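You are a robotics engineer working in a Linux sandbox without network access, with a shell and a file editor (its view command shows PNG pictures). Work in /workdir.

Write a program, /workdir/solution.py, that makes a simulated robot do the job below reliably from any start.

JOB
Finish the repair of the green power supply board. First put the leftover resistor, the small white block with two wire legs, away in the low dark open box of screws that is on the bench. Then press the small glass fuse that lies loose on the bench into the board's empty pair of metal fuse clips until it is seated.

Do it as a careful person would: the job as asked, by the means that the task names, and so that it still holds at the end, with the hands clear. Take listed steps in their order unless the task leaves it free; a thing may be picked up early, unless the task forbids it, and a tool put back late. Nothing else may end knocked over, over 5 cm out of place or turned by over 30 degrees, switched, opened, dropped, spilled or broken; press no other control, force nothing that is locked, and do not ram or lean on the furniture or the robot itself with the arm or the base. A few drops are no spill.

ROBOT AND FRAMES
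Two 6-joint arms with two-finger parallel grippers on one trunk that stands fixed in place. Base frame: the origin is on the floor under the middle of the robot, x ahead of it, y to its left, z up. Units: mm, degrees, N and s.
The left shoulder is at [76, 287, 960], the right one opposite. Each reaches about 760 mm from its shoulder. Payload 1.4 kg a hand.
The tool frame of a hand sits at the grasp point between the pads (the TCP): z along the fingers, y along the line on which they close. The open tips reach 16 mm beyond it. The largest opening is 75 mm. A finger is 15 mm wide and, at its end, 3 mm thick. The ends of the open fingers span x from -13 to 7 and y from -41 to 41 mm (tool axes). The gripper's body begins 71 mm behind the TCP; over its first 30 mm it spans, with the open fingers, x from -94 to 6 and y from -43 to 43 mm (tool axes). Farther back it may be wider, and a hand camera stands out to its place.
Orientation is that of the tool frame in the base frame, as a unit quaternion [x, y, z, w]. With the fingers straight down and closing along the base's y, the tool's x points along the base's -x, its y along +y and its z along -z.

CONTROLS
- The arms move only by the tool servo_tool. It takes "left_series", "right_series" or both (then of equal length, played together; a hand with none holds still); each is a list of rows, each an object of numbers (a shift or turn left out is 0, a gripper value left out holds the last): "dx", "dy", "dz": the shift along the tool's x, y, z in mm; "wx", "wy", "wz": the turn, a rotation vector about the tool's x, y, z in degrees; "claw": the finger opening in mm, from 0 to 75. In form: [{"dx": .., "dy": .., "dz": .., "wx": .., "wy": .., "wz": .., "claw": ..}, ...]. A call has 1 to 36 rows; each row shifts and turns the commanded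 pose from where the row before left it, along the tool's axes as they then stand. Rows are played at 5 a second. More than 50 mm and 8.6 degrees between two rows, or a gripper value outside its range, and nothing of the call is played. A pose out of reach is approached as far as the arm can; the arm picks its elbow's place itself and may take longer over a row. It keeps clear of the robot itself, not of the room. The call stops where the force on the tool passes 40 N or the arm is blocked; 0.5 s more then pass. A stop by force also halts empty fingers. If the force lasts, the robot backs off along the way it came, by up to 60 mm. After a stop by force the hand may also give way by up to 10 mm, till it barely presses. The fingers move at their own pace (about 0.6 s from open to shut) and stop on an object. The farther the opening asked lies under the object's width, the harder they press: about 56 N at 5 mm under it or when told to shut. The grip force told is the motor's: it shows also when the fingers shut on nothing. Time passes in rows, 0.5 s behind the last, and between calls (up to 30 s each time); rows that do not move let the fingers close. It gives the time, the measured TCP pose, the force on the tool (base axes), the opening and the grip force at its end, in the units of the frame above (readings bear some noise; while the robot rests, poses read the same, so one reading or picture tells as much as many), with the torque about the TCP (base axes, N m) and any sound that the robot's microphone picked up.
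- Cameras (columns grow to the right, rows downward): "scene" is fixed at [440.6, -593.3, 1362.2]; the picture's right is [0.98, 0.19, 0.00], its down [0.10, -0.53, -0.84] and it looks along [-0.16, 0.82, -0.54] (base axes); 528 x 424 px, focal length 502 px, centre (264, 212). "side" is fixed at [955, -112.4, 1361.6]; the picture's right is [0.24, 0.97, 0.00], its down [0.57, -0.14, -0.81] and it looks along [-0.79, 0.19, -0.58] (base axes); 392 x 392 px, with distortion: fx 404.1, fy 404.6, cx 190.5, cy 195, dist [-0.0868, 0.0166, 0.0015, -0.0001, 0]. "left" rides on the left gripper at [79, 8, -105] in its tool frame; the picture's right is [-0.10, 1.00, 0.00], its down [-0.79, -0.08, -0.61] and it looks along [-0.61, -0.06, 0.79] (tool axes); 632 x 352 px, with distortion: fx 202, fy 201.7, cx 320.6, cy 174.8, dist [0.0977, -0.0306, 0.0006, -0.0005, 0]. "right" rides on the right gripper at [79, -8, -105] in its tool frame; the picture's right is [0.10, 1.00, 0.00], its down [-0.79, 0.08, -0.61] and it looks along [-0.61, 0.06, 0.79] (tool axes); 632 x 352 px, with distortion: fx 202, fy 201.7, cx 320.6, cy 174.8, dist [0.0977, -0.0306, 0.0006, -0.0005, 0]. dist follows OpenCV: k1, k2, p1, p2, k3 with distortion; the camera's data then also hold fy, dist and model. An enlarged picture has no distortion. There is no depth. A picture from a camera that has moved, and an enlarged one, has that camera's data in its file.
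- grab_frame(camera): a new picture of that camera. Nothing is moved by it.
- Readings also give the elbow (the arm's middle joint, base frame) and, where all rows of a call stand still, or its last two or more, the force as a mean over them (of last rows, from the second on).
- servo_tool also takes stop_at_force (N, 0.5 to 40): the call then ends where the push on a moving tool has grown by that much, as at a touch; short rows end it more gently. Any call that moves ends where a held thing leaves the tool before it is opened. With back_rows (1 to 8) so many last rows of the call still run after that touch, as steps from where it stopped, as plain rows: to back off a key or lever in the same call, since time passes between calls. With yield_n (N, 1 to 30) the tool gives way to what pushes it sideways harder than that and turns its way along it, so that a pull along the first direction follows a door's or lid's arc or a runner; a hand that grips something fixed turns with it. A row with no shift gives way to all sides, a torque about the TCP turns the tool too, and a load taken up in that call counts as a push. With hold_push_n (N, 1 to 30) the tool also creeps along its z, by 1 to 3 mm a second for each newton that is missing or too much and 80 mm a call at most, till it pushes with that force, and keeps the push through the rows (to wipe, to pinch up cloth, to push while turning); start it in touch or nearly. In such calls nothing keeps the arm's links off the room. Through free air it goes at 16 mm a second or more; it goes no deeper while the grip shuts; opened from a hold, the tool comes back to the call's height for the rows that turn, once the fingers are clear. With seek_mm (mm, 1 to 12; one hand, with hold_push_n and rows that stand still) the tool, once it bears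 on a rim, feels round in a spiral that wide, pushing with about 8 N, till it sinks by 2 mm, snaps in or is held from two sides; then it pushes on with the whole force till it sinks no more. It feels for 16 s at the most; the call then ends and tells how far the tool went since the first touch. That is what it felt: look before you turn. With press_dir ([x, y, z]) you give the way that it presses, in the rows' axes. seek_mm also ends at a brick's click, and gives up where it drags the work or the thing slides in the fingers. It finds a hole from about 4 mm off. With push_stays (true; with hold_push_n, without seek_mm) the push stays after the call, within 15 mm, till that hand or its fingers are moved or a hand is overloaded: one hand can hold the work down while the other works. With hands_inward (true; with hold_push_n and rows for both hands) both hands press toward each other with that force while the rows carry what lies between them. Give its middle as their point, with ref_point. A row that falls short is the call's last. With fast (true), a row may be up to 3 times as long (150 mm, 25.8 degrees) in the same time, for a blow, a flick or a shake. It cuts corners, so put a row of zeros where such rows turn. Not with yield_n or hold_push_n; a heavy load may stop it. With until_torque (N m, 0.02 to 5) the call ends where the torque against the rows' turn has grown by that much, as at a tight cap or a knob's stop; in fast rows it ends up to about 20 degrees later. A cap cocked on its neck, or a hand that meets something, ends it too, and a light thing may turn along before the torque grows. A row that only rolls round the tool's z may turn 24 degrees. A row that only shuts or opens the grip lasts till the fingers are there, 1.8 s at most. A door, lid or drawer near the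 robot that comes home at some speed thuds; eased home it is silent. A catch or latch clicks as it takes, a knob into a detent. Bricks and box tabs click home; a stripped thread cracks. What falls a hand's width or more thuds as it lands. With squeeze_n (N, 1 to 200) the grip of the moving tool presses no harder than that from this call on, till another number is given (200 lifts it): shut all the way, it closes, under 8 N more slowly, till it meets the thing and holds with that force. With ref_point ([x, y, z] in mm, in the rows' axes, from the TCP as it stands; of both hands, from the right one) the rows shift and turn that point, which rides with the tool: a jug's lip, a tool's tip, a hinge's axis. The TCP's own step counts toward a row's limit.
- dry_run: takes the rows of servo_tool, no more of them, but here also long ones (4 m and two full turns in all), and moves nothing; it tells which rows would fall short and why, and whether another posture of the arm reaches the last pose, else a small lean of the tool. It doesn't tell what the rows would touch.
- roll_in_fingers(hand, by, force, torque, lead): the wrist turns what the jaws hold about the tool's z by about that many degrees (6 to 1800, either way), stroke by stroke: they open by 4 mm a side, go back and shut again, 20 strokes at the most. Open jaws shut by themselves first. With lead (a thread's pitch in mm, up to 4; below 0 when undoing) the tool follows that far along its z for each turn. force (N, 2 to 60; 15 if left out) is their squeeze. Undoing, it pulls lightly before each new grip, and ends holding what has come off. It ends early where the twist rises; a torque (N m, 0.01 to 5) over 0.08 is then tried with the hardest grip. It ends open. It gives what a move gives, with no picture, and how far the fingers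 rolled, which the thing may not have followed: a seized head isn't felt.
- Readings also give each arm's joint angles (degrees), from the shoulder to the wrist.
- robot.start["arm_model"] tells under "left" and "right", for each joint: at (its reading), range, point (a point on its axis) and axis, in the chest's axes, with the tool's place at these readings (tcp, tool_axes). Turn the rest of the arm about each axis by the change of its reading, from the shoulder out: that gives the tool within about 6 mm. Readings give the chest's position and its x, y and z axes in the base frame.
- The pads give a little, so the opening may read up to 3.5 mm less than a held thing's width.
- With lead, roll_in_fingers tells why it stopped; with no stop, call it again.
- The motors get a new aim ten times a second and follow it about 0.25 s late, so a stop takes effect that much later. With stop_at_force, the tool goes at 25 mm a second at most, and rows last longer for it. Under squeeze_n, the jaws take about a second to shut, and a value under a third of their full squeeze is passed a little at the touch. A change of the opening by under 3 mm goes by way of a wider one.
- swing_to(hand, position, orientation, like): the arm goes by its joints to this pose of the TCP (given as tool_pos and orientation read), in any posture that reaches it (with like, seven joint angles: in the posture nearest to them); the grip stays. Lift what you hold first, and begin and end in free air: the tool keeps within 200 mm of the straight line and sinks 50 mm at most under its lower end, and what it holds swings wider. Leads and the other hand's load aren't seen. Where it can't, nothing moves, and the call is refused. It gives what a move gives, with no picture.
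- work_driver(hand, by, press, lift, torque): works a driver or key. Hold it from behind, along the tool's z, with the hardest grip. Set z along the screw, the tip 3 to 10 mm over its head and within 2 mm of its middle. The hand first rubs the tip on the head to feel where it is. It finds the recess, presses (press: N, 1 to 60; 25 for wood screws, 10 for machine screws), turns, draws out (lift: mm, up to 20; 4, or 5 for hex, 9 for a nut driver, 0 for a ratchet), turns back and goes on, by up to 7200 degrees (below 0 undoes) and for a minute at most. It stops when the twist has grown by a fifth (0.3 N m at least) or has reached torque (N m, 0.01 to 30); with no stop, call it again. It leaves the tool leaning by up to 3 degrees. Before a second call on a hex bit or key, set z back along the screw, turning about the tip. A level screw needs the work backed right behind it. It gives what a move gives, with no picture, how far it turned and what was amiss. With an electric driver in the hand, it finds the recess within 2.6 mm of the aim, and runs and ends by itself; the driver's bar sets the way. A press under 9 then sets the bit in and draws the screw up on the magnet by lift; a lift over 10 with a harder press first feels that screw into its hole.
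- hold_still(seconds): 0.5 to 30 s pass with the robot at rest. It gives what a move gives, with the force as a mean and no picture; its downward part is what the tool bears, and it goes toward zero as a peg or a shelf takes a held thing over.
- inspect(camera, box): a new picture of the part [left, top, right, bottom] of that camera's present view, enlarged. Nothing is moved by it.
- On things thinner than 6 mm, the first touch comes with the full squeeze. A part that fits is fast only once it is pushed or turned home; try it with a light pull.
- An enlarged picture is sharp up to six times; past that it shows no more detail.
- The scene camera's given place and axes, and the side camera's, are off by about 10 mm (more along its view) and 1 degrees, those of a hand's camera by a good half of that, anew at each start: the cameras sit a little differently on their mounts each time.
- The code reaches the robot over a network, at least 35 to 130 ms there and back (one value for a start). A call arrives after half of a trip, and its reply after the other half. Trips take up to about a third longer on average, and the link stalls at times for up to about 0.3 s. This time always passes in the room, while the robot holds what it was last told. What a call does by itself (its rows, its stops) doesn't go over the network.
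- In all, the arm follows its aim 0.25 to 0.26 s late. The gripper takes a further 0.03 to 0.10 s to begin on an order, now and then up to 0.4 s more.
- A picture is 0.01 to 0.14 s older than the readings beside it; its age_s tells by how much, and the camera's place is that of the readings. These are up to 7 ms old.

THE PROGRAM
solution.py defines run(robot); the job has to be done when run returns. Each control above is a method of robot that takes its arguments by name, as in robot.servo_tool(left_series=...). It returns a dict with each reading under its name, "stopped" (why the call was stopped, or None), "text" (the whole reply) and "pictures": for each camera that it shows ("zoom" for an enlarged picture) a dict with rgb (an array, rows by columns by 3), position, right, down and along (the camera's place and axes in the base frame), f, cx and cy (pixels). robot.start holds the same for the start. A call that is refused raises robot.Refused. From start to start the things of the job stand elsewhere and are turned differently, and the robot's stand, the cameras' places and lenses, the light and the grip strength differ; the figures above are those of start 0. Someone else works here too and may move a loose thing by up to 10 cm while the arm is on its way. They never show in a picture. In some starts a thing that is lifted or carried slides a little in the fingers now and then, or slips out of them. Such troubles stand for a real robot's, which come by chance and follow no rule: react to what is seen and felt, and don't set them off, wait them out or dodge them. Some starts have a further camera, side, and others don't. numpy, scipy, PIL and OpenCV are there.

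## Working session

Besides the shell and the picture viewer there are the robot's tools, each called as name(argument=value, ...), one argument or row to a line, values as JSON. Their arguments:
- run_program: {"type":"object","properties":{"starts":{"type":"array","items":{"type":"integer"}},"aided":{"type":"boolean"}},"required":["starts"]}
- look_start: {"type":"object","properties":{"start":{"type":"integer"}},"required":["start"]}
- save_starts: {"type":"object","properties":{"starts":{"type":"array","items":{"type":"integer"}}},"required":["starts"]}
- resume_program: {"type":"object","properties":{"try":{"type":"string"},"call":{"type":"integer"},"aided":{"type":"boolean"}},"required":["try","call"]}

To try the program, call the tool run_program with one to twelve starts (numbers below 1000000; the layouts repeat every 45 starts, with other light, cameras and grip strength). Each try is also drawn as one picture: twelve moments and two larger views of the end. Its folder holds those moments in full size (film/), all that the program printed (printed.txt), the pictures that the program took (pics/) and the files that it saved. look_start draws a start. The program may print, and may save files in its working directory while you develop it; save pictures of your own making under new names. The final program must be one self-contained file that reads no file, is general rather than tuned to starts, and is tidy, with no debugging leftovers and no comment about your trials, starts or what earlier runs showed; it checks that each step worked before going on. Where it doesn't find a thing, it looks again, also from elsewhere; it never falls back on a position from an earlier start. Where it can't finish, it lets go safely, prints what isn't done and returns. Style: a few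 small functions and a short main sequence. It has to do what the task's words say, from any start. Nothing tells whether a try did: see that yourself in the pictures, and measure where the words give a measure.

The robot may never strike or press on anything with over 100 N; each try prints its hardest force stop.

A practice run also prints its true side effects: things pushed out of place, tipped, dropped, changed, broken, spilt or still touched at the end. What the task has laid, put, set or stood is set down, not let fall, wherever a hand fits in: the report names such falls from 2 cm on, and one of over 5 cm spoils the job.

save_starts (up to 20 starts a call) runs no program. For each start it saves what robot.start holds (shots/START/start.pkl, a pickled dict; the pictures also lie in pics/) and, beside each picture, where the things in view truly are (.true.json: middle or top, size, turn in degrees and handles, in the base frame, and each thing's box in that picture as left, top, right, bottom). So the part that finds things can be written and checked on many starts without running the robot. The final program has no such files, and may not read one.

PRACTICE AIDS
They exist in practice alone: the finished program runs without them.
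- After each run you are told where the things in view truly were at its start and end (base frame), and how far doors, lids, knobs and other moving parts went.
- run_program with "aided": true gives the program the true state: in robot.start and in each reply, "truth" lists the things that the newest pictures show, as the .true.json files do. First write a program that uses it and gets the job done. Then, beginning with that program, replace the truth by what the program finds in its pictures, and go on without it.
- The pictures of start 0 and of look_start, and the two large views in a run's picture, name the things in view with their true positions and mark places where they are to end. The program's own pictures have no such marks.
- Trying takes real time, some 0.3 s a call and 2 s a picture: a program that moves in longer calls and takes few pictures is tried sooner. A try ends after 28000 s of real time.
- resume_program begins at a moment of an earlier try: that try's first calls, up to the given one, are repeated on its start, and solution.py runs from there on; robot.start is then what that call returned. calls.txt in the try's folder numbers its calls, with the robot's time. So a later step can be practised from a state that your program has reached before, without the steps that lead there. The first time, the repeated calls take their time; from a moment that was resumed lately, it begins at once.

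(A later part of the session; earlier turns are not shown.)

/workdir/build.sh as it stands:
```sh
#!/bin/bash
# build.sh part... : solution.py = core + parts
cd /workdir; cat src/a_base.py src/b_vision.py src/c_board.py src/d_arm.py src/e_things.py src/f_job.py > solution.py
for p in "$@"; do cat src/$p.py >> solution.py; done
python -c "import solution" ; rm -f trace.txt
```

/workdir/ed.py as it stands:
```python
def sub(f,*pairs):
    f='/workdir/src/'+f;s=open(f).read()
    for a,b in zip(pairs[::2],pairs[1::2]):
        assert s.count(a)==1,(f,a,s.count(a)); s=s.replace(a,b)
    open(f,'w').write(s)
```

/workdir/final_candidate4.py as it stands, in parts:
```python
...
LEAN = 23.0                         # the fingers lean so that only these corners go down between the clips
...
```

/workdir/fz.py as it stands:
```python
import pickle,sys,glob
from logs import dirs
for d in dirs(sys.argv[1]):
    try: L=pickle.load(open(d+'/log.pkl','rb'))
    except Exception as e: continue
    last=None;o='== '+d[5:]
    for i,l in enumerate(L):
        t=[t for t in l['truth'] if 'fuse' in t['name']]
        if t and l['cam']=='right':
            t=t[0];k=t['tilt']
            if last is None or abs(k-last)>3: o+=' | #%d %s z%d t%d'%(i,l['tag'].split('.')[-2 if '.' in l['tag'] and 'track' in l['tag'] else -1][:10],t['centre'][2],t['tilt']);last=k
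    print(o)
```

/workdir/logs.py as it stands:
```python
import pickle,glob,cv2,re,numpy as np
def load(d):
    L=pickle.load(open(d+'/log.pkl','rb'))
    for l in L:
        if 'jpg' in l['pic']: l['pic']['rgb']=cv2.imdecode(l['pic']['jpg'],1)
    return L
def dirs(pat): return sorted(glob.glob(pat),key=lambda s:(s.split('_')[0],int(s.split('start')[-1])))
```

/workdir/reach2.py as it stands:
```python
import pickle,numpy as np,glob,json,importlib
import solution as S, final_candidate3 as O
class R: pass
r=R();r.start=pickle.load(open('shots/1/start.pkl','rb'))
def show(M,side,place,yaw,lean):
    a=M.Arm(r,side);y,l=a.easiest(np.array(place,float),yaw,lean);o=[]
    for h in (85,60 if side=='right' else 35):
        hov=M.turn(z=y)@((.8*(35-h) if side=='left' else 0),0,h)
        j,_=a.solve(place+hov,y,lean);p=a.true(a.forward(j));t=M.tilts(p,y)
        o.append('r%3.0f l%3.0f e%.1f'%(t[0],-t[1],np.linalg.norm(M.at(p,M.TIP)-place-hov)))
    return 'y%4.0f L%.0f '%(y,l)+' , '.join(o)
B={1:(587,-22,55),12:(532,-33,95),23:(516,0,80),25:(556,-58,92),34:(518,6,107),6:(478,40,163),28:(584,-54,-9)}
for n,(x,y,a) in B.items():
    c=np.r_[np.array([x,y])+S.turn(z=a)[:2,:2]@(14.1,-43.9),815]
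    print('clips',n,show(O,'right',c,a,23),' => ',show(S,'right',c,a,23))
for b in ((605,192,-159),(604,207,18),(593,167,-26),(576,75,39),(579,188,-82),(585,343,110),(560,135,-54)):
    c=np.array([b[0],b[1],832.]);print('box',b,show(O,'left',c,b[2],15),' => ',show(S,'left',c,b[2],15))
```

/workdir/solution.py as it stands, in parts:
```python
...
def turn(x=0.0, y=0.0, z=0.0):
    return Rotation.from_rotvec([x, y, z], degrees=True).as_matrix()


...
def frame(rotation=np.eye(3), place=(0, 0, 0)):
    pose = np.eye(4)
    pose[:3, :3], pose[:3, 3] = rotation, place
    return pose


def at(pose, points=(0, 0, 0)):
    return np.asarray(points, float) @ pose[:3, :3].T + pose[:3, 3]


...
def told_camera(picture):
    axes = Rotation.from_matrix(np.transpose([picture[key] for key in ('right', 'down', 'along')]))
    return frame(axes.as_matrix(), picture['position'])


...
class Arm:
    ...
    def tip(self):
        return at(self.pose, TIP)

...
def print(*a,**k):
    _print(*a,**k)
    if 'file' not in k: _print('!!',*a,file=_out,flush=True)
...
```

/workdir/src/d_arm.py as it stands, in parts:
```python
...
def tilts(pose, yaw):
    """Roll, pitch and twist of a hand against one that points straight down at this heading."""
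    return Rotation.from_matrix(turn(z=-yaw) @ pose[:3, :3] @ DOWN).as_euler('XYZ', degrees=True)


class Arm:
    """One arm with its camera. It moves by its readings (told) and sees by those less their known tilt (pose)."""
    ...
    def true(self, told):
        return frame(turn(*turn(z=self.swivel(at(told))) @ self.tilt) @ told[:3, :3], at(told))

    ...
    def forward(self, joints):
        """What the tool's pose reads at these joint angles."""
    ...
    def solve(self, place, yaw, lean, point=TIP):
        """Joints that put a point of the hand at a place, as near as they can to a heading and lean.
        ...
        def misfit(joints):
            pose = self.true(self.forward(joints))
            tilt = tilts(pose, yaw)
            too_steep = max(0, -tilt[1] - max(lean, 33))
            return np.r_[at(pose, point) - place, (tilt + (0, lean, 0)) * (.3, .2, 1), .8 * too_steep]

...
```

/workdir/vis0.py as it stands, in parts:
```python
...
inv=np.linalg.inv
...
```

run_program(
  starts=[1,46,271,909091],
  aided=true,
)

```text
start 1: the program ran to its end; ended at 265 s after 378 calls; force stops 0; side effects: none; picture: runs/072_start1/film.png
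truly, at the start (base frame, mm): power resistor middle [424.0, 61.0, 784.0], turned 142.0 degrees; box of wood screws middle [579.0, 188.0, 806.0], turned -82.0 degrees; power supply board middle [587.0, -22.0, 813.0], turned 55.0 degrees; glass fuse middle [490.0, -180.0, 783.0], turned -90.0 degrees; fan rotor middle [582.0, -18.0, 797.0], turned to -0.0 degrees (shut 0.0, open 360.0)
truly, at the end (base frame, mm): power resistor middle [424.0, 61.0, 784.0], turned 142.0 degrees; box of wood screws middle [579.0, 188.0, 806.0], turned -82.0 degrees; power supply board middle [587.0, -21.0, 813.0], turned 56.0 degrees
truly, parts that move: fan rotor turns from 0 (shut) to 360 (open) degrees: -0 at the start, -0 to 0.1 on the way, 0.1 at the end; right bench drawer slides from 0 (shut) to 300 (open) mm: 0 at the start, 0 to 0 on the way, 0 at the end; iron heat knob turns from 0 (shut) to 270 (open) degrees: 0 at the start, 0 to 0 on the way, 0 at the end; air flow knob turns from 0 (shut) to 270 (open) degrees: 135 at the start, 135 to 135 on the way, 135 at the end; air heat knob turns from 0 (shut) to 270 (open) degrees: 0 at the start, 0 to 0 on the way, 0 at the end; air switch turns from -12 (shut) to 12 (open) degrees: -12 at the start, -12 to -12 on the way, -12 at the end
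RESULT False

start 46: the program ran to its end; ended at 267 s after 342 calls; force stops 0; side effects: none; picture: runs/072_start46/film.png
truly, at the start (base frame, mm): power resistor middle [424.0, 61.0, 784.0], turned 142.0 degrees; box of wood screws middle [579.0, 188.0, 806.0], turned -82.0 degrees; power supply board middle [587.0, -22.0, 813.0], turned 55.0 degrees; fan rotor middle [582.0, -18.0, 797.0], turned to -0.0 degrees (shut 0.0, open 360.0)
truly, at the end (base frame, mm): power resistor middle [424.0, 61.0, 784.0], turned 142.0 degrees; box of wood screws middle [579.0, 188.0, 806.0], turned -82.0 degrees; power supply board middle [588.0, -21.0, 813.0], turned 56.0 degrees
truly, parts that move: fan rotor turns from 0 (shut) to 360 (open) degrees: -0 at the start, -0.3 to -0 on the way, -0.3 at the end; right bench drawer slides from 0 (shut) to 300 (open) mm: 0 at the start, 0 to 0 on the way, 0 at the end; iron heat knob turns from 0 (shut) to 270 (open) degrees: 0 at the start, 0 to 0 on the way, 0 at the end; air flow knob turns from 0 (shut) to 270 (open) degrees: 135 at the start, 135 to 135 on the way, 135 at the end; air heat knob turns from 0 (shut) to 270 (open) degrees: 0 at the start, 0 to 0 on the way, 0 at the end; alcohol spray bottle trigger turns from 0 (shut) to 20 (open) degrees: -0 at the start, -0 to -0 on the way, -0 at the end; air switch turns from -12 (shut) to 12 (open) degrees: -12 at the start, -12 to -12 on the way, -12 at the end
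RESULT True

start 271: the program ran to its end; ended at 232 s after 333 calls; force stops 0; side effects: none; picture: runs/072_start271/film.png
truly, at the start (base frame, mm): power resistor middle [424.0, 61.0, 784.0], turned 142.0 degrees; box of wood screws middle [579.0, 188.0, 806.0], turned -82.0 degrees; power supply board middle [587.0, -22.0, 813.0], turned 55.0 degrees; glass fuse middle [490.0, -180.0, 783.0], turned -90.0 degrees; fan rotor middle [582.0, -18.0, 797.0], turned to -0.0 degrees (shut 0.0, open 360.0)
truly, at the end (base frame, mm): power resistor middle [424.0, 61.0, 784.0], turned 142.0 degrees; box of wood screws middle [579.0, 188.0, 806.0], turned -82.0 degrees; power supply board middle [587.0, -22.0, 813.0], turned 55.0 degrees
truly, parts that move: fan rotor turns from 0 (shut) to 360 (open) degrees: -0 at the start, -0 to 0.2 on the way, 0.1 at the end; right bench drawer slides from 0 (shut) to 300 (open) mm: 0 at the start, 0 to 0 on the way, 0 at the end; iron heat knob turns from 0 (shut) to 270 (open) degrees: 0 at the start, 0 to 0 on the way, 0 at the end; air flow knob turns from 0 (shut) to 270 (open) degrees: 135 at the start, 135 to 135 on the way, 135 at the end; air heat knob turns from 0 (shut) to 270 (open) degrees: 0 at the start, 0 to 0 on the way, 0 at the end; alcohol spray bottle trigger turns from 0 (shut) to 20 (open) degrees: -0 at the start, -0 to -0 on the way, -0 at the end; air switch turns from -12 (shut) to 12 (open) degrees: -12 at the start, -12 to -12 on the way, -12 at the end
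RESULT True

start 909091: the program ran to its end; ended at 311 s after 438 calls; force stops 0; side effects: none; picture: runs/072_start909091/film.png
truly, at the start (base frame, mm): power resistor middle [424.0, 61.0, 784.0], turned 142.0 degrees; box of wood screws middle [579.0, 188.0, 806.0], turned -82.0 degrees; power supply board middle [587.0, -22.0, 813.0], turned 55.0 degrees; fan rotor middle [582.0, -18.0, 797.0], turned to -0.0 degrees (shut 0.0, open 360.0)
truly, at the end (base frame, mm): power resistor middle [424.0, 61.0, 784.0], turned 142.0 degrees; box of wood screws middle [579.0, 188.0, 806.0], turned -82.0 degrees; power supply board middle [587.0, -32.0, 813.0], turned 53.0 degrees
truly, parts that move: fan rotor turns from 0 (shut) to 360 (open) degrees: -0 at the start, -0 to 0.4 on the way, 0.4 at the end; right bench drawer slides from 0 (shut) to 300 (open) mm: 0 at the start, 0 to 0 on the way, 0 at the end; alcohol spray bottle trigger turns from 0 (shut) to 20 (open) degrees: -0 at the start, -0 to -0 on the way, -0 at the end; air heat knob turns from 0 (shut) to 270 (open) degrees: 0 at the start, 0 to 0 on the way, 0 at the end; left bench drawer slides from 0 (shut) to 300 (open) mm: 0 at the start, 0 to 0 on the way, 0 at the end; air switch turns from -12 (shut) to 12 (open) degrees: -12 at the start, -12 to -12 on the way, -12 at the end
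RESULT True
```

```bash
cd /workdir && cp final_candidate4.py solution.py; python fz.py 'runs/072_*' | cut -c1-330; python - <<'E'
import pickle
L=pickle.load(open('runs/072_start909091/log.pkl','rb'));last=None
for i,l in enumerate(L):
    t=[t for t in l['truth'] if 'supply' in t['name']]
    if t:
        c=tuple(t[0]['centre'][:2])
        if last and abs(c[0]-last[0])+abs(c[1]-last[1])>1.5: print(i,L[i-1]['tag'],'->',l['tag'],last,c)
        last=c
E
awk 'length>120' solution.py; grep -c "" solution.py; grep -n "pickle\|truth\|open(" solution.py
```

```text
== 072_start1 | #0 calibrate_ z783 t0 | #31 approach z915 t19 | #72 approach z819 t0 | #87 approach z783 t45 | #122 approach z911 t26 | #142 lower z819 t45 | #152 lower z820 t28 | #161 track_r z819 t90
== 072_start46 | #2 search_r z783 t0 | #43 approach z916 t18 | #63 approach z819 t0 | #102 approach z908 t41 | #122 lower z819 t45 | #132 lower z820 t63 | #142 track_r z819 t0
== 072_start271 | #0 calibrate_ z783 t0 | #44 approach z917 t19 | #63 approach z819 t0 | #113 approach z909 t20 | #134 lower z819 t0
== 072_start909091 | #2 search_r z783 t0 | #67 approach z918 t16 | #87 approach z819 t0 | #138 approach z908 t22 | #139 approach z874 t18 | #179 lower z819 t0
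102 take_from_clips.lower.track_r -> pick_up.approach.track_r (587.0, -22.0) (588.0, -32.0)
878
```

```bash
cd /workdir && python - <<'E'
import ed
ed.sub('d_arm.py',"max(0, -tilt[1] - max(lean, 33))","max(0, -tilt[1] - max(lean, LEAN) - 10)")
E
./build.sh && cp solution.py final_candidate4.py && awk 'length>120' solution.py; diff solution.py final_candidate3.py; python reach2.py | head -3; python - <<'E'
import pickle,numpy as np
import solution as S, final_candidate3 as O
class R: pass
r=R();r.start=pickle.load(open('shots/1/start.pkl','rb'))
for M in (O,S):
    a=M.Arm(r,'right');j,_=a.solve(np.array([631,-35.6,865]),55,33);print('take-out',M.tilts(a.true(a.forward(j)),55).round(1))
print([(n,n%45) for n in (406,451,496,372,383,385,394,366,400,404,405,388)])
E
```

```text
407,409c407
<         """Joints that put a point of the hand at a place, as near as they can to a heading and lean.
< 
<         To reach far, the hand rolls rather than lean steeply, which would bring its camera low."""
---
>         """Joints that put a point of the hand at a place, as near as they can to a heading and lean."""
412,414c410
<             tilt = tilts(pose, yaw)
<             too_steep = max(0, -tilt[1] - max(lean, LEAN) - 10)
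<             return np.r_[at(pose, point) - place, (tilt + (0, lean, 0)) * (.3, .2, 1), .8 * too_steep]
---
>             return np.r_[at(pose, point) - place, (tilts(pose, yaw) + (0, lean, 0)) * (.3, .2, 1)]
768c764
<         pick_up(arm, fuse, min(lean, 31), room_behind(lean))
---
>         pick_up(arm, fuse, np.clip(27, lean - 6, lean), room_behind(lean))
clips 1 y  55 L38 r -5 l 43 e0.2 , r -5 l 41 e0.2  =>  y  55 L34 r-16 l 36 e0.7 , r-14 l 36 e0.6
clips 12 y  95 L30 r-14 l 34 e0.3 , r-12 l 33 e0.3  =>  y  95 L30 r-14 l 33 e0.3 , r-12 l 33 e0.3
clips 23 y  80 L30 r -7 l 36 e0.2 , r -6 l 34 e0.2  =>  y  80 L30 r -9 l 33 e0.2 , r -6 l 33 e0.2
take-out [ -2.2 -41.5   0. ]
take-out [ -2.2 -41.5   0. ]
[(406, 1), (451, 1), (496, 1), (372, 12), (383, 23), (385, 25), (394, 34), (366, 6), (400, 40), (404, 44), (405, 0), (388, 28)]
```

run_program(
  starts=[406,451,496,372,383,385,394,366,400,404,405,388],
)

```text
start 406: the program ran to its end; ended at 195 s after 240 calls; force stops 0; side effects: none; picture: runs/073_start406/film.png
truly, at the start (base frame, mm): power resistor middle [424.0, 61.0, 784.0], turned 142.0 degrees; box of wood screws middle [579.0, 188.0, 806.0], turned -82.0 degrees; power supply board middle [587.0, -22.0, 813.0], turned 55.0 degrees; fan rotor middle [582.0, -18.0, 797.0], turned to -0.0 degrees (shut 0.0, open 360.0)
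truly, at the end (base frame, mm): power resistor middle [578.0, 189.0, 787.0], turned 99.0 degrees; box of wood screws middle [578.0, 188.0, 806.0], turned -81.0 degrees; power supply board middle [586.0, -21.0, 813.0], turned 56.0 degrees
truly, parts that move: fan rotor turns from 0 (shut) to 360 (open) degrees: -0 at the start, -0.1 to -0 on the way, -0.1 at the end; left bench drawer slides from 0 (shut) to 300 (open) mm: 0 at the start, 0 to 0 on the way, 0 at the end; air heat knob turns from 0 (shut) to 270 (open) degrees: 0 at the start, 0 to 0 on the way, 0 at the end; air flow knob turns from 0 (shut) to 270 (open) degrees: 135 at the start, 135 to 135 on the way, 135 at the end; air switch turns from -12 (shut) to 12 (open) degrees: -12 at the start, -12 to -12 on the way, -12 at the end; iron switch turns from -12 (shut) to 12 (open) degrees: -12 at the start, -12 to -12 on the way, -12 at the end; iron heat knob turns from 0 (shut) to 270 (open) degrees: 0 at the start, 0 to 0 on the way, 0 at the end; right bench drawer slides from 0 (shut) to 300 (open) mm: 0 at the start, 0 to 0 on the way, 0 at the end
Done.

start 451: the program ran to its end; ended at 184 s after 252 calls; force stops 0; side effects: none; picture: runs/073_start451/film.png
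truly, at the start (base frame, mm): power resistor middle [424.0, 61.0, 784.0], turned 142.0 degrees; box of wood screws middle [579.0, 188.0, 806.0], turned -82.0 degrees; power supply board middle [587.0, -22.0, 813.0], turned 55.0 degrees; fan rotor middle [582.0, -18.0, 797.0], turned to -0.0 degrees (shut 0.0, open 360.0)
truly, at the end (base frame, mm): power resistor middle [580.0, 188.0, 787.0], turned 90.0 degrees; box of wood screws middle [578.0, 188.0, 806.0], turned -81.0 degrees; power supply board middle [586.0, -21.0, 813.0], turned 56.0 degrees
truly, parts that move: fan rotor turns from 0 (shut) to 360 (open) degrees: -0 at the start, -0.1 to -0 on the way, -0.1 at the end; left bench drawer slides from 0 (shut) to 300 (open) mm: 0 at the start, 0 to 0 on the way, 0 at the end; air heat knob turns from 0 (shut) to 270 (open) degrees: 0 at the start, 0 to 0 on the way, 0 at the end; air flow knob turns from 0 (shut) to 270 (open) degrees: 135 at the start, 135 to 135 on the way, 135 at the end; air switch turns from -12 (shut) to 12 (open) degrees: -12 at the start, -12 to -12 on the way, -12 at the end; iron switch turns from -12 (shut) to 12 (open) degrees: -12 at the start, -12 to -12 on the way, -12 at the end; right bench drawer slides from 0 (shut) to 300 (open) mm: 0 at the start, 0 to 0 on the way, 0 at the end; iron heat knob turns from 0 (shut) to 270 (open) degrees: 0 at the start, 0 to 0 on the way, 0 at the end
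Done.

start 496: the program ran to its end; ended at 169 s after 230 calls; force stops 0; side effects: none; picture: runs/073_start496/film.png
truly, at the start (base frame, mm): power resistor middle [424.0, 61.0, 784.0], turned 142.0 degrees; box of wood screws middle [579.0, 188.0, 806.0], turned -82.0 degrees; power supply board middle [587.0, -22.0, 813.0], turned 55.0 degrees; glass fuse middle [490.0, -180.0, 783.0], turned -90.0 degrees; fan rotor middle [582.0, -18.0, 797.0], turned to -0.0 degrees (shut 0.0, open 360.0)
truly, at the end (base frame, mm): power resistor middle [578.0, 192.0, 787.0], turned 97.0 degrees; box of wood screws middle [579.0, 188.0, 806.0], turned -82.0 degrees; power supply board middle [587.0, -22.0, 813.0], turned 55.0 degrees
truly, parts that move: fan rotor turns from 0 (shut) to 360 (open) degrees: -0 at the start, -0 to -0 on the way, 0 at the end; left bench drawer slides from 0 (shut) to 300 (open) mm: 0 at the start, 0 to 0 on the way, 0 at the end; air heat knob turns from 0 (shut) to 270 (open) degrees: 0 at the start, 0 to 0 on the way, 0 at the end; air flow knob turns from 0 (shut) to 270 (open) degrees: 135 at the start, 135 to 135 on the way, 135 at the end; iron heat knob turns from 0 (shut) to 270 (open) degrees: 0 at the start, 0 to 0 on the way, 0 at the end; air switch turns from -12 (shut) to 12 (open) degrees: -12 at the start, -12 to -12 on the way, -12 at the end; iron switch turns from -12 (shut) to 12 (open) degrees: -12 at the start, -12 to -12 on the way, -12 at the end; right bench drawer slides from 0 (shut) to 300 (open) mm: 0 at the start, 0 to 0 on the way, 0 at the end
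Done.

start 372: the program ran to its end; ended at 192 s after 257 calls; force stops 0; side effects: none; picture: runs/073_start372/film.png
truly, at the start (base frame, mm): power resistor middle [365.0, 96.0, 784.0], turned 71.0 degrees; box of wood screws middle [532.0, 143.0, 806.0], turned 13.0 degrees; power supply board middle [532.0, -33.0, 813.0], turned 95.0 degrees; glass fuse middle [440.0, -180.0, 783.0], turned -90.0 degrees; fan rotor middle [526.0, -34.0, 797.0], turned to -0.0 degrees (shut 0.0, open 360.0); board wire middle [572.0, 65.0, 792.0]; board wire middle [581.0, 62.0, 792.0]
truly, at the end (base frame, mm): power resistor middle [528.0, 143.0, 787.0], turned -169.0 degrees; box of wood screws middle [532.0, 143.0, 806.0], turned 13.0 degrees; power supply board middle [532.0, -33.0, 813.0], turned 95.0 degrees; right bench drawer middle [531.0, -375.0, 666.0], slid to 0.0 (shut 0.0, open 300.0)
truly, parts that move: fan rotor turns from 0 (shut) to 360 (open) degrees: -0 at the start, -0 to -0 on the way, 0 at the end; right bench drawer slides from 0 (shut) to 300 (open) mm: 0 at the start, 0 to 0 on the way, 0 at the end; left bench drawer slides from 0 (shut) to 300 (open) mm: 0 at the start, 0 to 0 on the way, 0 at the end; air heat knob turns from 0 (shut) to 270 (open) degrees: 0 at the start, 0 to 0 on the way, 0 at the end; air flow knob turns from 0 (shut) to 270 (open) degrees: 135 at the start, 135 to 135 on the way, 135 at the end; iron heat knob turns from 0 (shut) to 270 (open) degrees: 0 at the start, 0 to 0 on the way, 0 at the end; air switch turns from -12 (shut) to 12 (open) degrees: -12 at the start, -12 to -12 on the way, -12 at the end; iron switch turns from -12 (shut) to 12 (open) degrees: -12 at the start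, -12 to -12 on the way, -12 at the end
Done.

start 383: the program ran to its end; ended at 178 s after 257 calls; force stops 0; side effects: none; picture: runs/073_start383/film.png
truly, at the start (base frame, mm): power resistor middle [361.0, 164.0, 784.0], turned -49.0 degrees; box of wood screws middle [510.0, 147.0, 806.0], turned -7.0 degrees; power supply board middle [516.0, 0.0, 813.0], turned 80.0 degrees; glass fuse middle [440.0, -180.0, 783.0], turned -90.0 degrees; fan rotor middle [510.0, 1.0, 797.0], turned to 0.0 degrees (shut 0.0, open 360.0); board wire middle [580.0, 85.0, 792.0]; board wire middle [588.0, 79.0, 792.0]
truly, at the end (base frame, mm): power resistor middle [508.0, 146.0, 787.0], turned -7.0 degrees; box of wood screws middle [510.0, 147.0, 806.0], turned -7.0 degrees; power supply board middle [516.0, 0.0, 813.0], turned 80.0 degrees; right bench drawer middle [531.0, -375.0, 666.0], slid to 0.0 (shut 0.0, open 300.0)
truly, parts that move: fan rotor turns from 0 (shut) to 360 (open) degrees: 0 at the start, 0 to 0 on the way, -0 at the end; right bench drawer slides from 0 (shut) to 300 (open) mm: 0 at the start, 0 to 0 on the way, 0 at the end; left bench drawer slides from 0 (shut) to 300 (open) mm: 0 at the start, 0 to 0 on the way, 0 at the end; air heat knob turns from 0 (shut) to 270 (open) degrees: 0 at the start, 0 to 0 on the way, 0 at the end; air flow knob turns from 0 (shut) to 270 (open) degrees: 135 at the start, 135 to 135 on the way, 135 at the end; alcohol spray bottle trigger turns from 0 (shut) to 20 (open) degrees: -0 at the start, -0 to -0 on the way, -0 at the end
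Done.

start 385: the program ran to its end; ended at 340 s after 554 calls; force stops 0; side effects: none; picture: runs/073_start385/film.png
truly, at the start (base frame, mm): power resistor middle [389.0, -21.0, 784.0], turned -53.0 degrees; box of wood screws middle [492.0, 240.0, 806.0], turned 57.0 degrees; power supply board middle [556.0, -58.0, 813.0], turned 92.0 degrees; fan rotor middle [550.0, -58.0, 797.0], turned to 0.0 degrees (shut 0.0, open 360.0); board wire middle [603.0, 38.0, 792.0]; board wire middle [611.0, 34.0, 792.0]
truly, at the end (base frame, mm): power resistor middle [489.0, 237.0, 787.0], turned 56.0 degrees; box of wood screws middle [492.0, 240.0, 806.0], turned 57.0 degrees; power supply board middle [556.0, -58.0, 813.0], turned 92.0 degrees; right bench drawer middle [531.0, -425.0, 666.0], slid to 0.0 (shut 0.0, open 300.0)
truly, parts that move: fan rotor turns from 0 (shut) to 360 (open) degrees: 0 at the start, 0 to 0 on the way, 0 at the end; right bench drawer slides from 0 (shut) to 300 (open) mm: 0 at the start, 0 to 0 on the way, 0 at the end; left bench drawer slides from 0 (shut) to 300 (open) mm: 0 at the start, 0 to 0 on the way, 0 at the end; air heat knob turns from 0 (shut) to 270 (open) degrees: 0 at the start, 0 to 0 on the way, 0 at the end; air flow knob turns from 0 (shut) to 270 (open) degrees: 135 at the start, 135 to 135 on the way, 135 at the end; alcohol spray bottle trigger turns from 0 (shut) to 20 (open) degrees: -0 at the start, -0 to -0 on the way, -0 at the end
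The clips did not snap; taking the fuse out again.
Trying again, as the fuse is not to be seen.
Trying again, as the fuse is not to be seen.
Trying again, as the fuse is not to be seen.
Trying again, as the fuse is not to be seen.
Giving up, as the fuse is not to be seen.
Not done: seat the fuse

start 394: the program ran to its end; ended at 181 s after 225 calls; force stops 0; side effects: none; picture: runs/073_start394/film.png
truly, at the start (base frame, mm): power resistor middle [455.0, 166.0, 784.0], turned -60.0 degrees; box of wood screws middle [507.0, 322.0, 806.0], turned -167.0 degrees; power supply board middle [518.0, 6.0, 813.0], turned 107.0 degrees; board wire middle [536.0, 111.0, 792.0]; board wire middle [546.0, 110.0, 792.0]; fan rotor middle [512.0, 4.0, 797.0], turned to -0.0 degrees (shut 0.0, open 360.0)
truly, at the end (base frame, mm): power resistor middle [506.0, 321.0, 787.0], turned 14.0 degrees; box of wood screws middle [507.0, 322.0, 806.0], turned -167.0 degrees; power supply board middle [518.0, 6.0, 813.0], turned 107.0 degrees
truly, parts that move: fan rotor turns from 0 (shut) to 360 (open) degrees: -0 at the start, -0 to -0 on the way, -0 at the end; left bench drawer slides from 0 (shut) to 300 (open) mm: 0 at the start, 0 to 0 on the way, 0 at the end; air heat knob turns from 0 (shut) to 270 (open) degrees: 0 at the start, 0 to 0 on the way, 0 at the end; right bench drawer slides from 0 (shut) to 300 (open) mm: 0 at the start, 0 to 0 on the way, 0 at the end; alcohol spray bottle trigger turns from 0 (shut) to 20 (open) degrees: -0 at the start, -0 to -0 on the way, -0 at the end
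Done.

start 366: the program ran to its end; ended at 326 s after 437 calls; force stops 0; side effects: none; picture: runs/073_start366/film.png
truly, at the start (base frame, mm): power resistor middle [314.0, 213.0, 784.0], turned -25.0 degrees; box of wood screws middle [474.0, 270.0, 806.0], turned 81.0 degrees; power supply board middle [478.0, 40.0, 813.0], turned 163.0 degrees; glass fuse middle [390.0, -180.0, 783.0], turned -90.0 degrees; right bench drawer middle [481.0, -375.0, 666.0], slid to 0.0 (shut 0.0, open 300.0); board wire middle [401.0, 114.0, 792.0]; board wire middle [408.0, 121.0, 792.0]; charging plug middle [669.0, -398.0, 784.0], turned -165.0 degrees; iron cord middle [702.0, -211.0, 788.0]; fan rotor middle [477.0, 34.0, 797.0], turned to -0.0 degrees (shut 0.0, open 360.0); air gun hose middle [677.0, -106.0, 811.0]; mobile phone middle [690.0, -475.0, 784.0], turned -165.0 degrees; left bench drawer middle [481.0, 335.0, 666.0], slid to 0.0 (shut 0.0, open 300.0)
truly, at the end (base frame, mm): power resistor middle [474.0, 265.0, 787.0], turned 81.0 degrees; box of wood screws middle [474.0, 270.0, 806.0], turned 81.0 degrees; power supply board middle [478.0, 40.0, 813.0], turned 163.0 degrees; board wire middle [408.0, 121.0, 792.0]; board wire middle [401.0, 114.0, 792.0]; right bench drawer middle [481.0, -375.0, 666.0], slid to 0.0 (shut 0.0, open 300.0); left bench drawer middle [481.0, 335.0, 666.0], slid to 0.0 (shut 0.0, open 300.0); glass fuse middle [477.0, 86.0, 819.0], turned 163.0 degrees
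truly, parts that move: right bench drawer slides from 0 (shut) to 300 (open) mm: 0 at the start, 0 to 0 on the way, 0 at the end; fan rotor turns from 0 (shut) to 360 (open) degrees: -0 at the start, -0.1 to -0 on the way, -0 at the end; left bench drawer slides from 0 (shut) to 300 (open) mm: 0 at the start, 0 to 0 on the way, 0 at the end; range dial turns from 0 (shut) to 324 (open) degrees: 252 at the start, 252 to 252 on the way, 252 at the end; air heat knob turns from 0 (shut) to 270 (open) degrees: 0 at the start, 0 to 0 on the way, 0 at the end; air flow knob turns from 0 (shut) to 270 (open) degrees: 135 at the start, 135 to 135 on the way, 135 at the end; air switch turns from -12 (shut) to 12 (open) degrees: -12 at the start, -12 to -12 on the way, -12 at the end
Trying again, as the fuse does not go down between the clips.
Done.

start 400: the program ran to its end; ended at 451 s after 593 calls; force stops 0; side effects: none; picture: runs/073_start400/film.png
truly, at the start (base frame, mm): power resistor middle [412.0, 104.0, 784.0], turned 4.0 degrees; box of wood screws middle [559.0, 266.0, 806.0], turned 166.0 degrees; power supply board middle [537.0, 68.0, 813.0], turned -91.0 degrees; glass fuse middle [440.0, -180.0, 783.0], turned -90.0 degrees; right bench drawer middle [531.0, -375.0, 666.0], slid to 0.0 (shut 0.0, open 300.0); board wire middle [486.0, -26.0, 792.0]; board wire middle [478.0, -21.0, 792.0]; fan rotor middle [543.0, 68.0, 797.0], turned to -0.0 degrees (shut 0.0, open 360.0); iron cord middle [752.0, -211.0, 788.0]; air gun hose middle [727.0, -106.0, 811.0]; mobile phone middle [740.0, -475.0, 784.0], turned -165.0 degrees
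truly, at the end (base frame, mm): power resistor middle [559.0, 266.0, 787.0], turned -14.0 degrees; box of wood screws middle [559.0, 266.0, 806.0], turned 166.0 degrees; power supply board middle [537.0, 66.0, 813.0], turned -90.0 degrees; right bench drawer middle [531.0, -375.0, 666.0], slid to 0.0 (shut 0.0, open 300.0)
truly, parts that move: right bench drawer slides from 0 (shut) to 300 (open) mm: 0 at the start, 0 to 0 on the way, 0 at the end; fan rotor turns from 0 (shut) to 360 (open) degrees: -0 at the start, -0.1 to 0.4 on the way, 0.4 at the end; left bench drawer slides from 0 (shut) to 300 (open) mm: 0 at the start, 0 to 0 on the way, 0 at the end; air heat knob turns from 0 (shut) to 270 (open) degrees: 0 at the start, 0 to 0 on the way, 0 at the end; air flow knob turns from 0 (shut) to 270 (open) degrees: 135 at the start, 135 to 135 on the way, 135 at the end; air switch turns from -12 (shut) to 12 (open) degrees: -12 at the start, -12 to -12 on the way, -12 at the end; iron heat knob turns from 0 (shut) to 270 (open) degrees: 0 at the start, 0 to 0 on the way, 0 at the end; iron switch turns from -12 (shut) to 12 (open) degrees: -12 at the start, -12 to -12 on the way, -12 at the end
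The clips did not snap; taking the fuse out again.
Trying again, as the fuse does not come out of the clips.
Done.

start 404: the program ran to its end; ended at 188 s after 262 calls; force stops 0; side effects: none; picture: runs/073_start404/film.png
truly, at the start (base frame, mm): power resistor middle [436.0, 206.0, 784.0], turned 150.0 degrees; box of wood screws middle [423.0, 99.0, 806.0], turned 111.0 degrees; power supply board middle [471.0, -113.0, 813.0], turned -73.0 degrees; board wire middle [442.0, -217.0, 792.0]; board wire middle [451.0, -218.0, 792.0]; fan rotor middle [477.0, -112.0, 797.0], turned to -0.0 degrees (shut 0.0, open 360.0); glass fuse middle [490.0, -230.0, 783.0], turned -90.0 degrees
truly, at the end (base frame, mm): power resistor middle [502.0, 48.0, 787.0], turned 115.0 degrees; box of wood screws middle [502.0, 51.0, 806.0], turned 116.0 degrees; power supply board middle [471.0, -113.0, 813.0], turned -73.0 degrees; board wire middle [442.0, -217.0, 792.0]; board wire middle [451.0, -218.0, 792.0]; glass fuse middle [433.0, -140.0, 819.0], turned -73.0 degrees; fan rotor middle [477.0, -112.0, 797.0], turned to -0.0 degrees (shut 0.0, open 360.0)
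truly, parts that move: fan rotor turns from 0 (shut) to 360 (open) degrees: -0 at the start, -0 to -0 on the way, -0 at the end; left bench drawer slides from 0 (shut) to 300 (open) mm: 0 at the start, 0 to 0 on the way, 0 at the end; air flow knob turns from 0 (shut) to 270 (open) degrees: 135 at the start, 135 to 135 on the way, 135 at the end; air heat knob turns from 0 (shut) to 270 (open) degrees: 0 at the start, 0 to 0 on the way, 0 at the end; air switch turns from -12 (shut) to 12 (open) degrees: -12 at the start, -12 to -12 on the way, -12 at the end; iron switch turns from -12 (shut) to 12 (open) degrees: -12 at the start, -12 to -12 on the way, -12 at the end; iron heat knob turns from 0 (shut) to 270 (open) degrees: 0 at the start, 0 to 0 on the way, 0 at the end; right bench drawer slides from 0 (shut) to 300 (open) mm: 0 at the start, 0 to 0 on the way, 0 at the end
Trying again, as the box is not where it was.
Done.

start 405: the program ran to its end; ended at 187 s after 236 calls; force stops 0; side effects: none; picture: runs/073_start405/film.png
truly, at the start (base frame, mm): power resistor middle [359.0, 149.0, 784.0], turned 105.0 degrees; box of wood screws middle [457.0, 226.0, 806.0], turned -160.0 degrees; power supply board middle [459.0, -29.0, 813.0], turned 40.0 degrees; fan rotor middle [455.0, -25.0, 797.0], turned to -0.0 degrees (shut 0.0, open 360.0); glass fuse middle [440.0, -180.0, 783.0], turned -90.0 degrees; board wire middle [565.0, -16.0, 792.0]; board wire middle [563.0, -7.0, 792.0]
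truly, at the end (base frame, mm): power resistor middle [455.0, 225.0, 787.0], turned -159.0 degrees; box of wood screws middle [457.0, 226.0, 806.0], turned -160.0 degrees; power supply board middle [459.0, -29.0, 813.0], turned 40.0 degrees; right bench drawer middle [531.0, -375.0, 666.0], slid to 0.0 (shut 0.0, open 300.0)
truly, parts that move: fan rotor turns from 0 (shut) to 360 (open) degrees: -0 at the start, -0 to -0 on the way, 0 at the end; right bench drawer slides from 0 (shut) to 300 (open) mm: 0 at the start, 0 to 0 on the way, 0 at the end; left bench drawer slides from 0 (shut) to 300 (open) mm: 0 at the start, 0 to 0 on the way, 0 at the end; air heat knob turns from 0 (shut) to 270 (open) degrees: 0 at the start, 0 to 0 on the way, 0 at the end; air switch turns from -12 (shut) to 12 (open) degrees: -12 at the start, -12 to -12 on the way, -12 at the end; air flow knob turns from 0 (shut) to 270 (open) degrees: 135 at the start, 135 to 135 on the way, 135 at the end; iron heat knob turns from 0 (shut) to 270 (open) degrees: 0 at the start, 0 to 0 on the way, 0 at the end
Done.

start 388: the program ran to its end; ended at 180 s after 252 calls; force stops 0; side effects: none; picture: runs/073_start388/film.png
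truly, at the start (base frame, mm): power resistor middle [441.0, 76.0, 784.0], turned -73.0 degrees; box of wood screws middle [471.0, 197.0, 806.0], turned -95.0 degrees; power supply board middle [584.0, -54.0, 813.0], turned -9.0 degrees; glass fuse middle [490.0, -230.0, 783.0], turned -90.0 degrees; fan rotor middle [585.0, -48.0, 797.0], turned to -0.0 degrees (shut 0.0, open 360.0); board wire middle [664.0, -125.0, 792.0]; board wire middle [670.0, -118.0, 792.0]
truly, at the end (base frame, mm): power resistor middle [467.0, 202.0, 787.0], turned -97.0 degrees; box of wood screws middle [471.0, 197.0, 806.0], turned -95.0 degrees; power supply board middle [584.0, -54.0, 813.0], turned -9.0 degrees
truly, parts that move: fan rotor turns from 0 (shut) to 360 (open) degrees: -0 at the start, -0 to -0 on the way, 0 at the end; left bench drawer slides from 0 (shut) to 300 (open) mm: 0 at the start, 0 to 0 on the way, 0 at the end; air heat knob turns from 0 (shut) to 270 (open) degrees: 0 at the start, 0 to 0 on the way, 0 at the end; right bench drawer slides from 0 (shut) to 300 (open) mm: 0 at the start, 0 to 0 on the way, 0 at the end; air flow knob turns from 0 (shut) to 270 (open) degrees: 135 at the start, 135 to 135 on the way, 135 at the end; iron heat knob turns from 0 (shut) to 270 (open) degrees: 0 at the start, 0 to 0 on the way, 0 at the end; alcohol spray bottle trigger turns from 0 (shut) to 20 (open) degrees: -0 at the start, -0 to -0 on the way, -0 at the end; air switch turns from -12 (shut) to 12 (open) degrees: -12 at the start, -12 to -12 on the way, -12 at the end
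Done.
```

```bash
cd /workdir; cat pv.py; python - <<'E'
import glob,json,numpy as np
import solution as S
d='runs/073_start385'
fs=sorted(glob.glob(d+'/pics/*_zoom.json'),key=lambda s:int(s.split('/')[-1].split('_')[0]))
R=np.array([[.10,1,0],[-.79,.08,-.61],[-.61,.06,.79]]).T
M=S.frame(S.Rotation.from_matrix(R).as_matrix(),(79,-8,-105))
o=[]
for f in fs:
    n=int(f.split('/')[-1].split('_')[0])
    j=json.load(open(f));p=S.told_camera(j)@S.inv(M);tip=S.at(p,S.TIP)
    if n>150 and tip[2]<860: o.append('#%d %.0f,%.0f,%.0f f%.0f'%(n,*tip,j['f']/202))
print(' | '.join(o))
E
```

```text
import sys,cv2,numpy as np,glob
d=sys.argv[1];I=[int(x) for x in sys.argv[2].split(',')];cols=int(sys.argv[3]);sc=float(sys.argv[4]);ims=[]
for n in I:
    im=cv2.imread(d+'/pics/%03d_zoom.png'%n);im=cv2.resize(im,(632,352));cv2.putText(im,str(n),(5,28),0,.9,(0,255,255),2);ims.append(cv2.resize(im,None,fx=sc,fy=sc,interpolation=cv2.INTER_AREA))
while len(ims)%cols: ims.append(ims[0]*0)
cv2.imwrite('v/a.png',np.vstack([np.hstack(ims[k:k+cols]) for k in range(0,len(ims),cols)]))
#151 437,-234,803 f6 | #154 437,-234,799 f6 | #156 437,-234,797 f6 | #158 437,-234,793 f6 | #160 438,-234,791 f6 | #162 437,-234,788 f6 | #166 436,-233,783 f6 | #171 435,-233,806 f6 | #174 437,-233,806 f6 | #176 440,-234,805 f6 | #178 441,-235,801 f6 | #180 439,-236,797 f6 | #182 438,-238,794 f6 | #184 438,-237,791 f6 | #186 438,-238,788 f6 | #189 438,-238,785 f6 | #192 439,-239,782 f6 | #212 597,-45,858 f2 | #214 597,-46,851 f2 | #216 597,-47,851 f2 | #219 599,-48,848 f2 | #221 598,-48,845 f2 | #223 600,-48,845 f2 | #225 598,-48,837 f2 | #226 598,-48,837 f6 | #227 598,-48,837 f2 | #229 599,-48,837 f2 | #231 598,-48,831 f2 | #233 599,-48,830 f2 | #236 599,-47,827 f2 | #238 598,-47,823 f2 | #243 600,-45,849 f2 | #246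 599,-46,841 f2 | #248 597,-45,837 f2 | #250 598,-45,835 f2 | #252 597,-44,830 f2 | #256 599,-42,857 f2 | #258 593,-44,841 f2 | #261 595,-43,844 f2 | #263 596,-43,843 f2 | #265 598,-43,839 f2 | #267 598,-43,834 f2 | #269 597,-44,832 f2 | #281 592,-45,860 f2 | #285 598,-44,850 f2 | #287 595,-46,837 f2 | #289 598,-46,839 f2 | #292 599,-46,836 f2 | #294 596,-48,824 f2 | #296 596,-47,824 f2 | #298 599,-47,827 f2 | #300 602,-46,828 f2 | #302 599,-46,823 f2 | #305 600,-45,851 f2 | #307 596,-47,835 f2 | #309 596,-47,836 f2 | #312 598,-46,837 f2 | #314 600,-45,837 f2 | #316 596,-46,825 f2 | #318 597,-46,826 f2 | #320 599,-46,826 f2 | #322 600,-45,822 f2 | #325 601,-44,854 f2 | #327 594,-47,833 f2 | #329 597,-46,836 f2 | #332 599,-45,838 f2 | #334 597,-46,829 f2 | #336 599,-45,830 f2 | #338 598,-45,823 f2
```

```bash
cd /workdir && python - <<'E'
import cv2,numpy as np
d='runs/073_start385/pics/'
ims=[]
for n in (192,226,238,243,252,256,269,281,302,305,322,325,334,338,344):
    import glob
    f=glob.glob(d+'%03d_zoom.png'%n)
    while not f: n+=1;f=glob.glob(d+'%03d_zoom.png'%n)
    im=cv2.imread(f[0])[::-1,::-1]
    import json;j=json.load(open(f[0][:-3]+'json'))
    if j['f']<600 and n<340: im=cv2.resize(im[60:260,270:500],None,fx=1.6,fy=1.6,interpolation=cv2.INTER_CUBIC)
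    else: im=cv2.resize(im[:,114:518],(368,320))
    im=np.ascontiguousarray(im);cv2.putText(im,str(n),(5,22),0,.7,(0,255,255),2);ims.append(im)
cv2.imwrite('v/a.png',np.vstack([np.hstack(ims[k:k+5]) for k in range(0,15,5)]))
E
```

```text
(no output)
```

View /workdir/v/a.png

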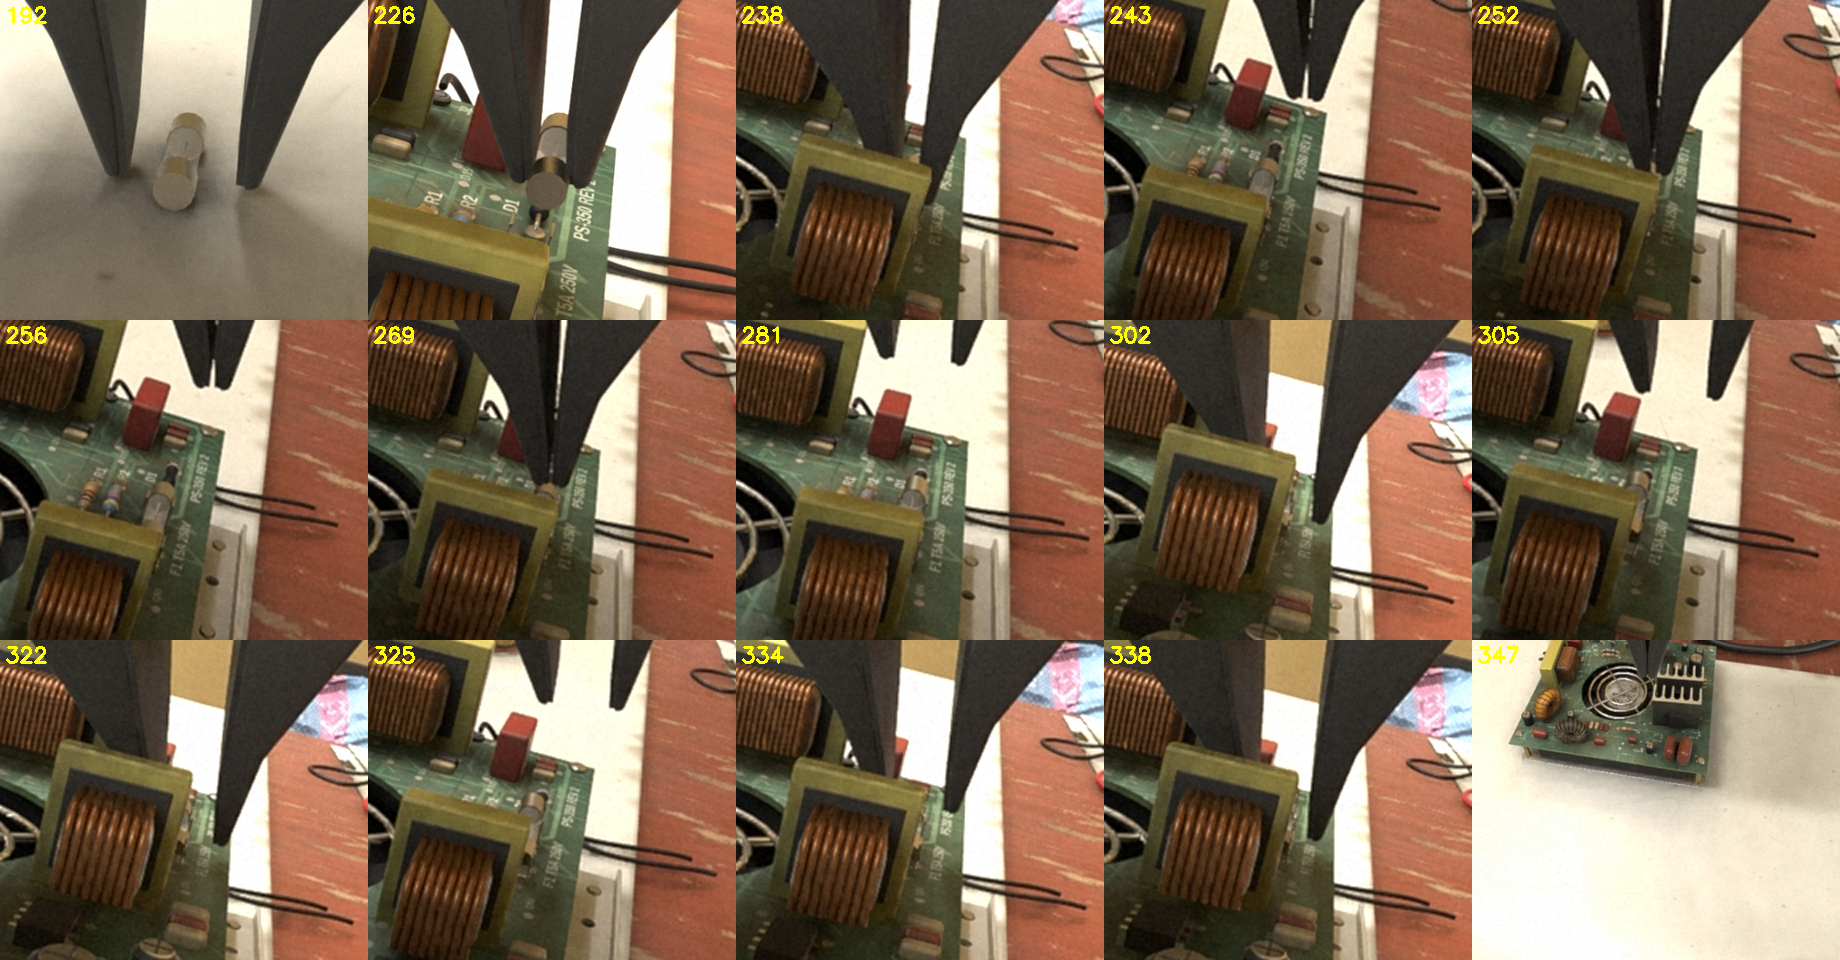

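```bash
cd /workdir && sed -n 336,350p runs/073_start385/calls.txt | tr '\n' ';'; ls runs/073_start385/film; ls runs/073_start385/pics | grep png | awk -F_ '$1>338' | head -70 | tr '\n' ' '; python - <<'E'
import cv2,numpy as np,glob,json
import solution as S
# the latest pictures that show the clips, enlarged about them
c=np.r_[np.array([556,-58])+S.turn(z=92)[:2,:2]@(14.1,-43.9),819]
out=[]
for f in sorted(glob.glob('runs/073_start385/pics/*_zoom.json'),key=lambda s:int(s.split('/')[-1].split('_')[0])):
    n=int(f.split('/')[-1].split('_')[0])
    if n<340: continue
    j=json.load(open(f));p=S.at(S.inv(S.told_camera(j)),c);u=j['cx']+j['f']*p[0]/p[2];v=j['cy']+j['f']*p[1]/p[2]
    if 20<u<612 and 10<v<345: out.append((j['f']/p[2],n,u,v,f))
print([(round(a,1),n) for a,n,*_ in out])
ims=[]
for s,n,u,v,f in sorted(out)[::-1][:4]:
    im=cv2.imread(f[:-4]+'png');k=6/s
    im=cv2.warpAffine(im,np.float32([[-k,0,250+k*u],[0,-k,250+k*v]]),(500,500),flags=cv2.INTER_CUBIC);cv2.putText(im,str(n),(5,22),0,.7,(0,255,255),2);ims.append(im)
if ims: cv2.imwrite('v/a.png',np.hstack(ims))
E
```

```text
336 247.3 s inspect;337 249.9 s servo_tool;338 250.0 s inspect;339 250.3 s inspect;340 250.5 s inspect;341 250.7 s inspect;342 250.9 s inspect;343 251.1 s inspect;344 251.4 s inspect;345 253.1 s servo_tool;346 253.3 s inspect;347 253.5 s inspect;348 253.7 s inspect;349 253.9 s inspect;350 254.2 s inspect;00_0s.png
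01_22s.png
02_40s.png
03_63s.png
04_85s.png
05_103s.png
06_129s.png
07_153s.png
08_191s.png
09_239s.png
10_282s.png
11_340s.png
347_zoom.png 348_zoom.png 349_zoom.png 350_zoom.png 351_zoom.png 352_zoom.png 353_zoom.png 355_zoom.png 356_zoom.png 357_zoom.png 358_zoom.png 359_zoom.png 360_zoom.png 361_zoom.png 363_zoom.png 364_zoom.png 365_zoom.png 366_zoom.png 367_zoom.png 368_zoom.png 369_zoom.png 371_zoom.png 372_zoom.png 373_zoom.png 374_zoom.png 375_zoom.png 376_zoom.png 377_zoom.png 380_zoom.png 381_zoom.png 382_zoom.png 383_zoom.png 384_zoom.png 385_zoom.png 386_zoom.png 388_zoom.png 389_zoom.png 390_zoom.png 391_zoom.png 392_zoom.png 393_zoom.png 394_zoom.png 396_zoom.png 397_zoom.png 398_zoom.png 399_zoom.png 400_zoom.png 401_zoom.png 402_zoom.png 404_zoom.png 405_zoom.png 406_zoom.png 407_zoom.png 408_zoom.png 409_zoom.png 410_zoom.png 412_zoom.png 413_zoom.png 414_zoom.png 415_zoom.png 416_zoom.png 418_zoom.png 419_zoom.png 421_zoom.png 422_zoom.png 423_zoom.png 424_zoom.png 425_zoom.png 426_zoom.png 427_zoom.png [(np.float64(1.2), 347), (np.float64(3.4), 348), (np.float64(3.4), 350), (np.float64(3.4), 351), (np.float64(1.1), 355), (np.float64(3.3), 357), (np.float64(1.2), 396), (np.float64(3.3), 397), (np.float64(3.3), 398), (np.float64(3.3), 401), (np.float64(1.1), 404), (np.float64(1.2), 445), (np.float64(3.3), 446), (np.float64(3.3), 448), (np.float64(3.3), 449), (np.float64(3.3), 451), (np.float64(1.1), 454), (np.float64(1.2), 495), (np.float64(3.3), 496), (np.float64(3.3), 498), (np.float64(3.3), 500), (np.float64(1.1), 503), (np.float64(1.2), 544), (np.float64(3.3), 545), (np.float64(3.3), 547), (np.float64(3.3), 549), (np.float64(1.1), 552), (np.float64(2.9), 587)]
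```

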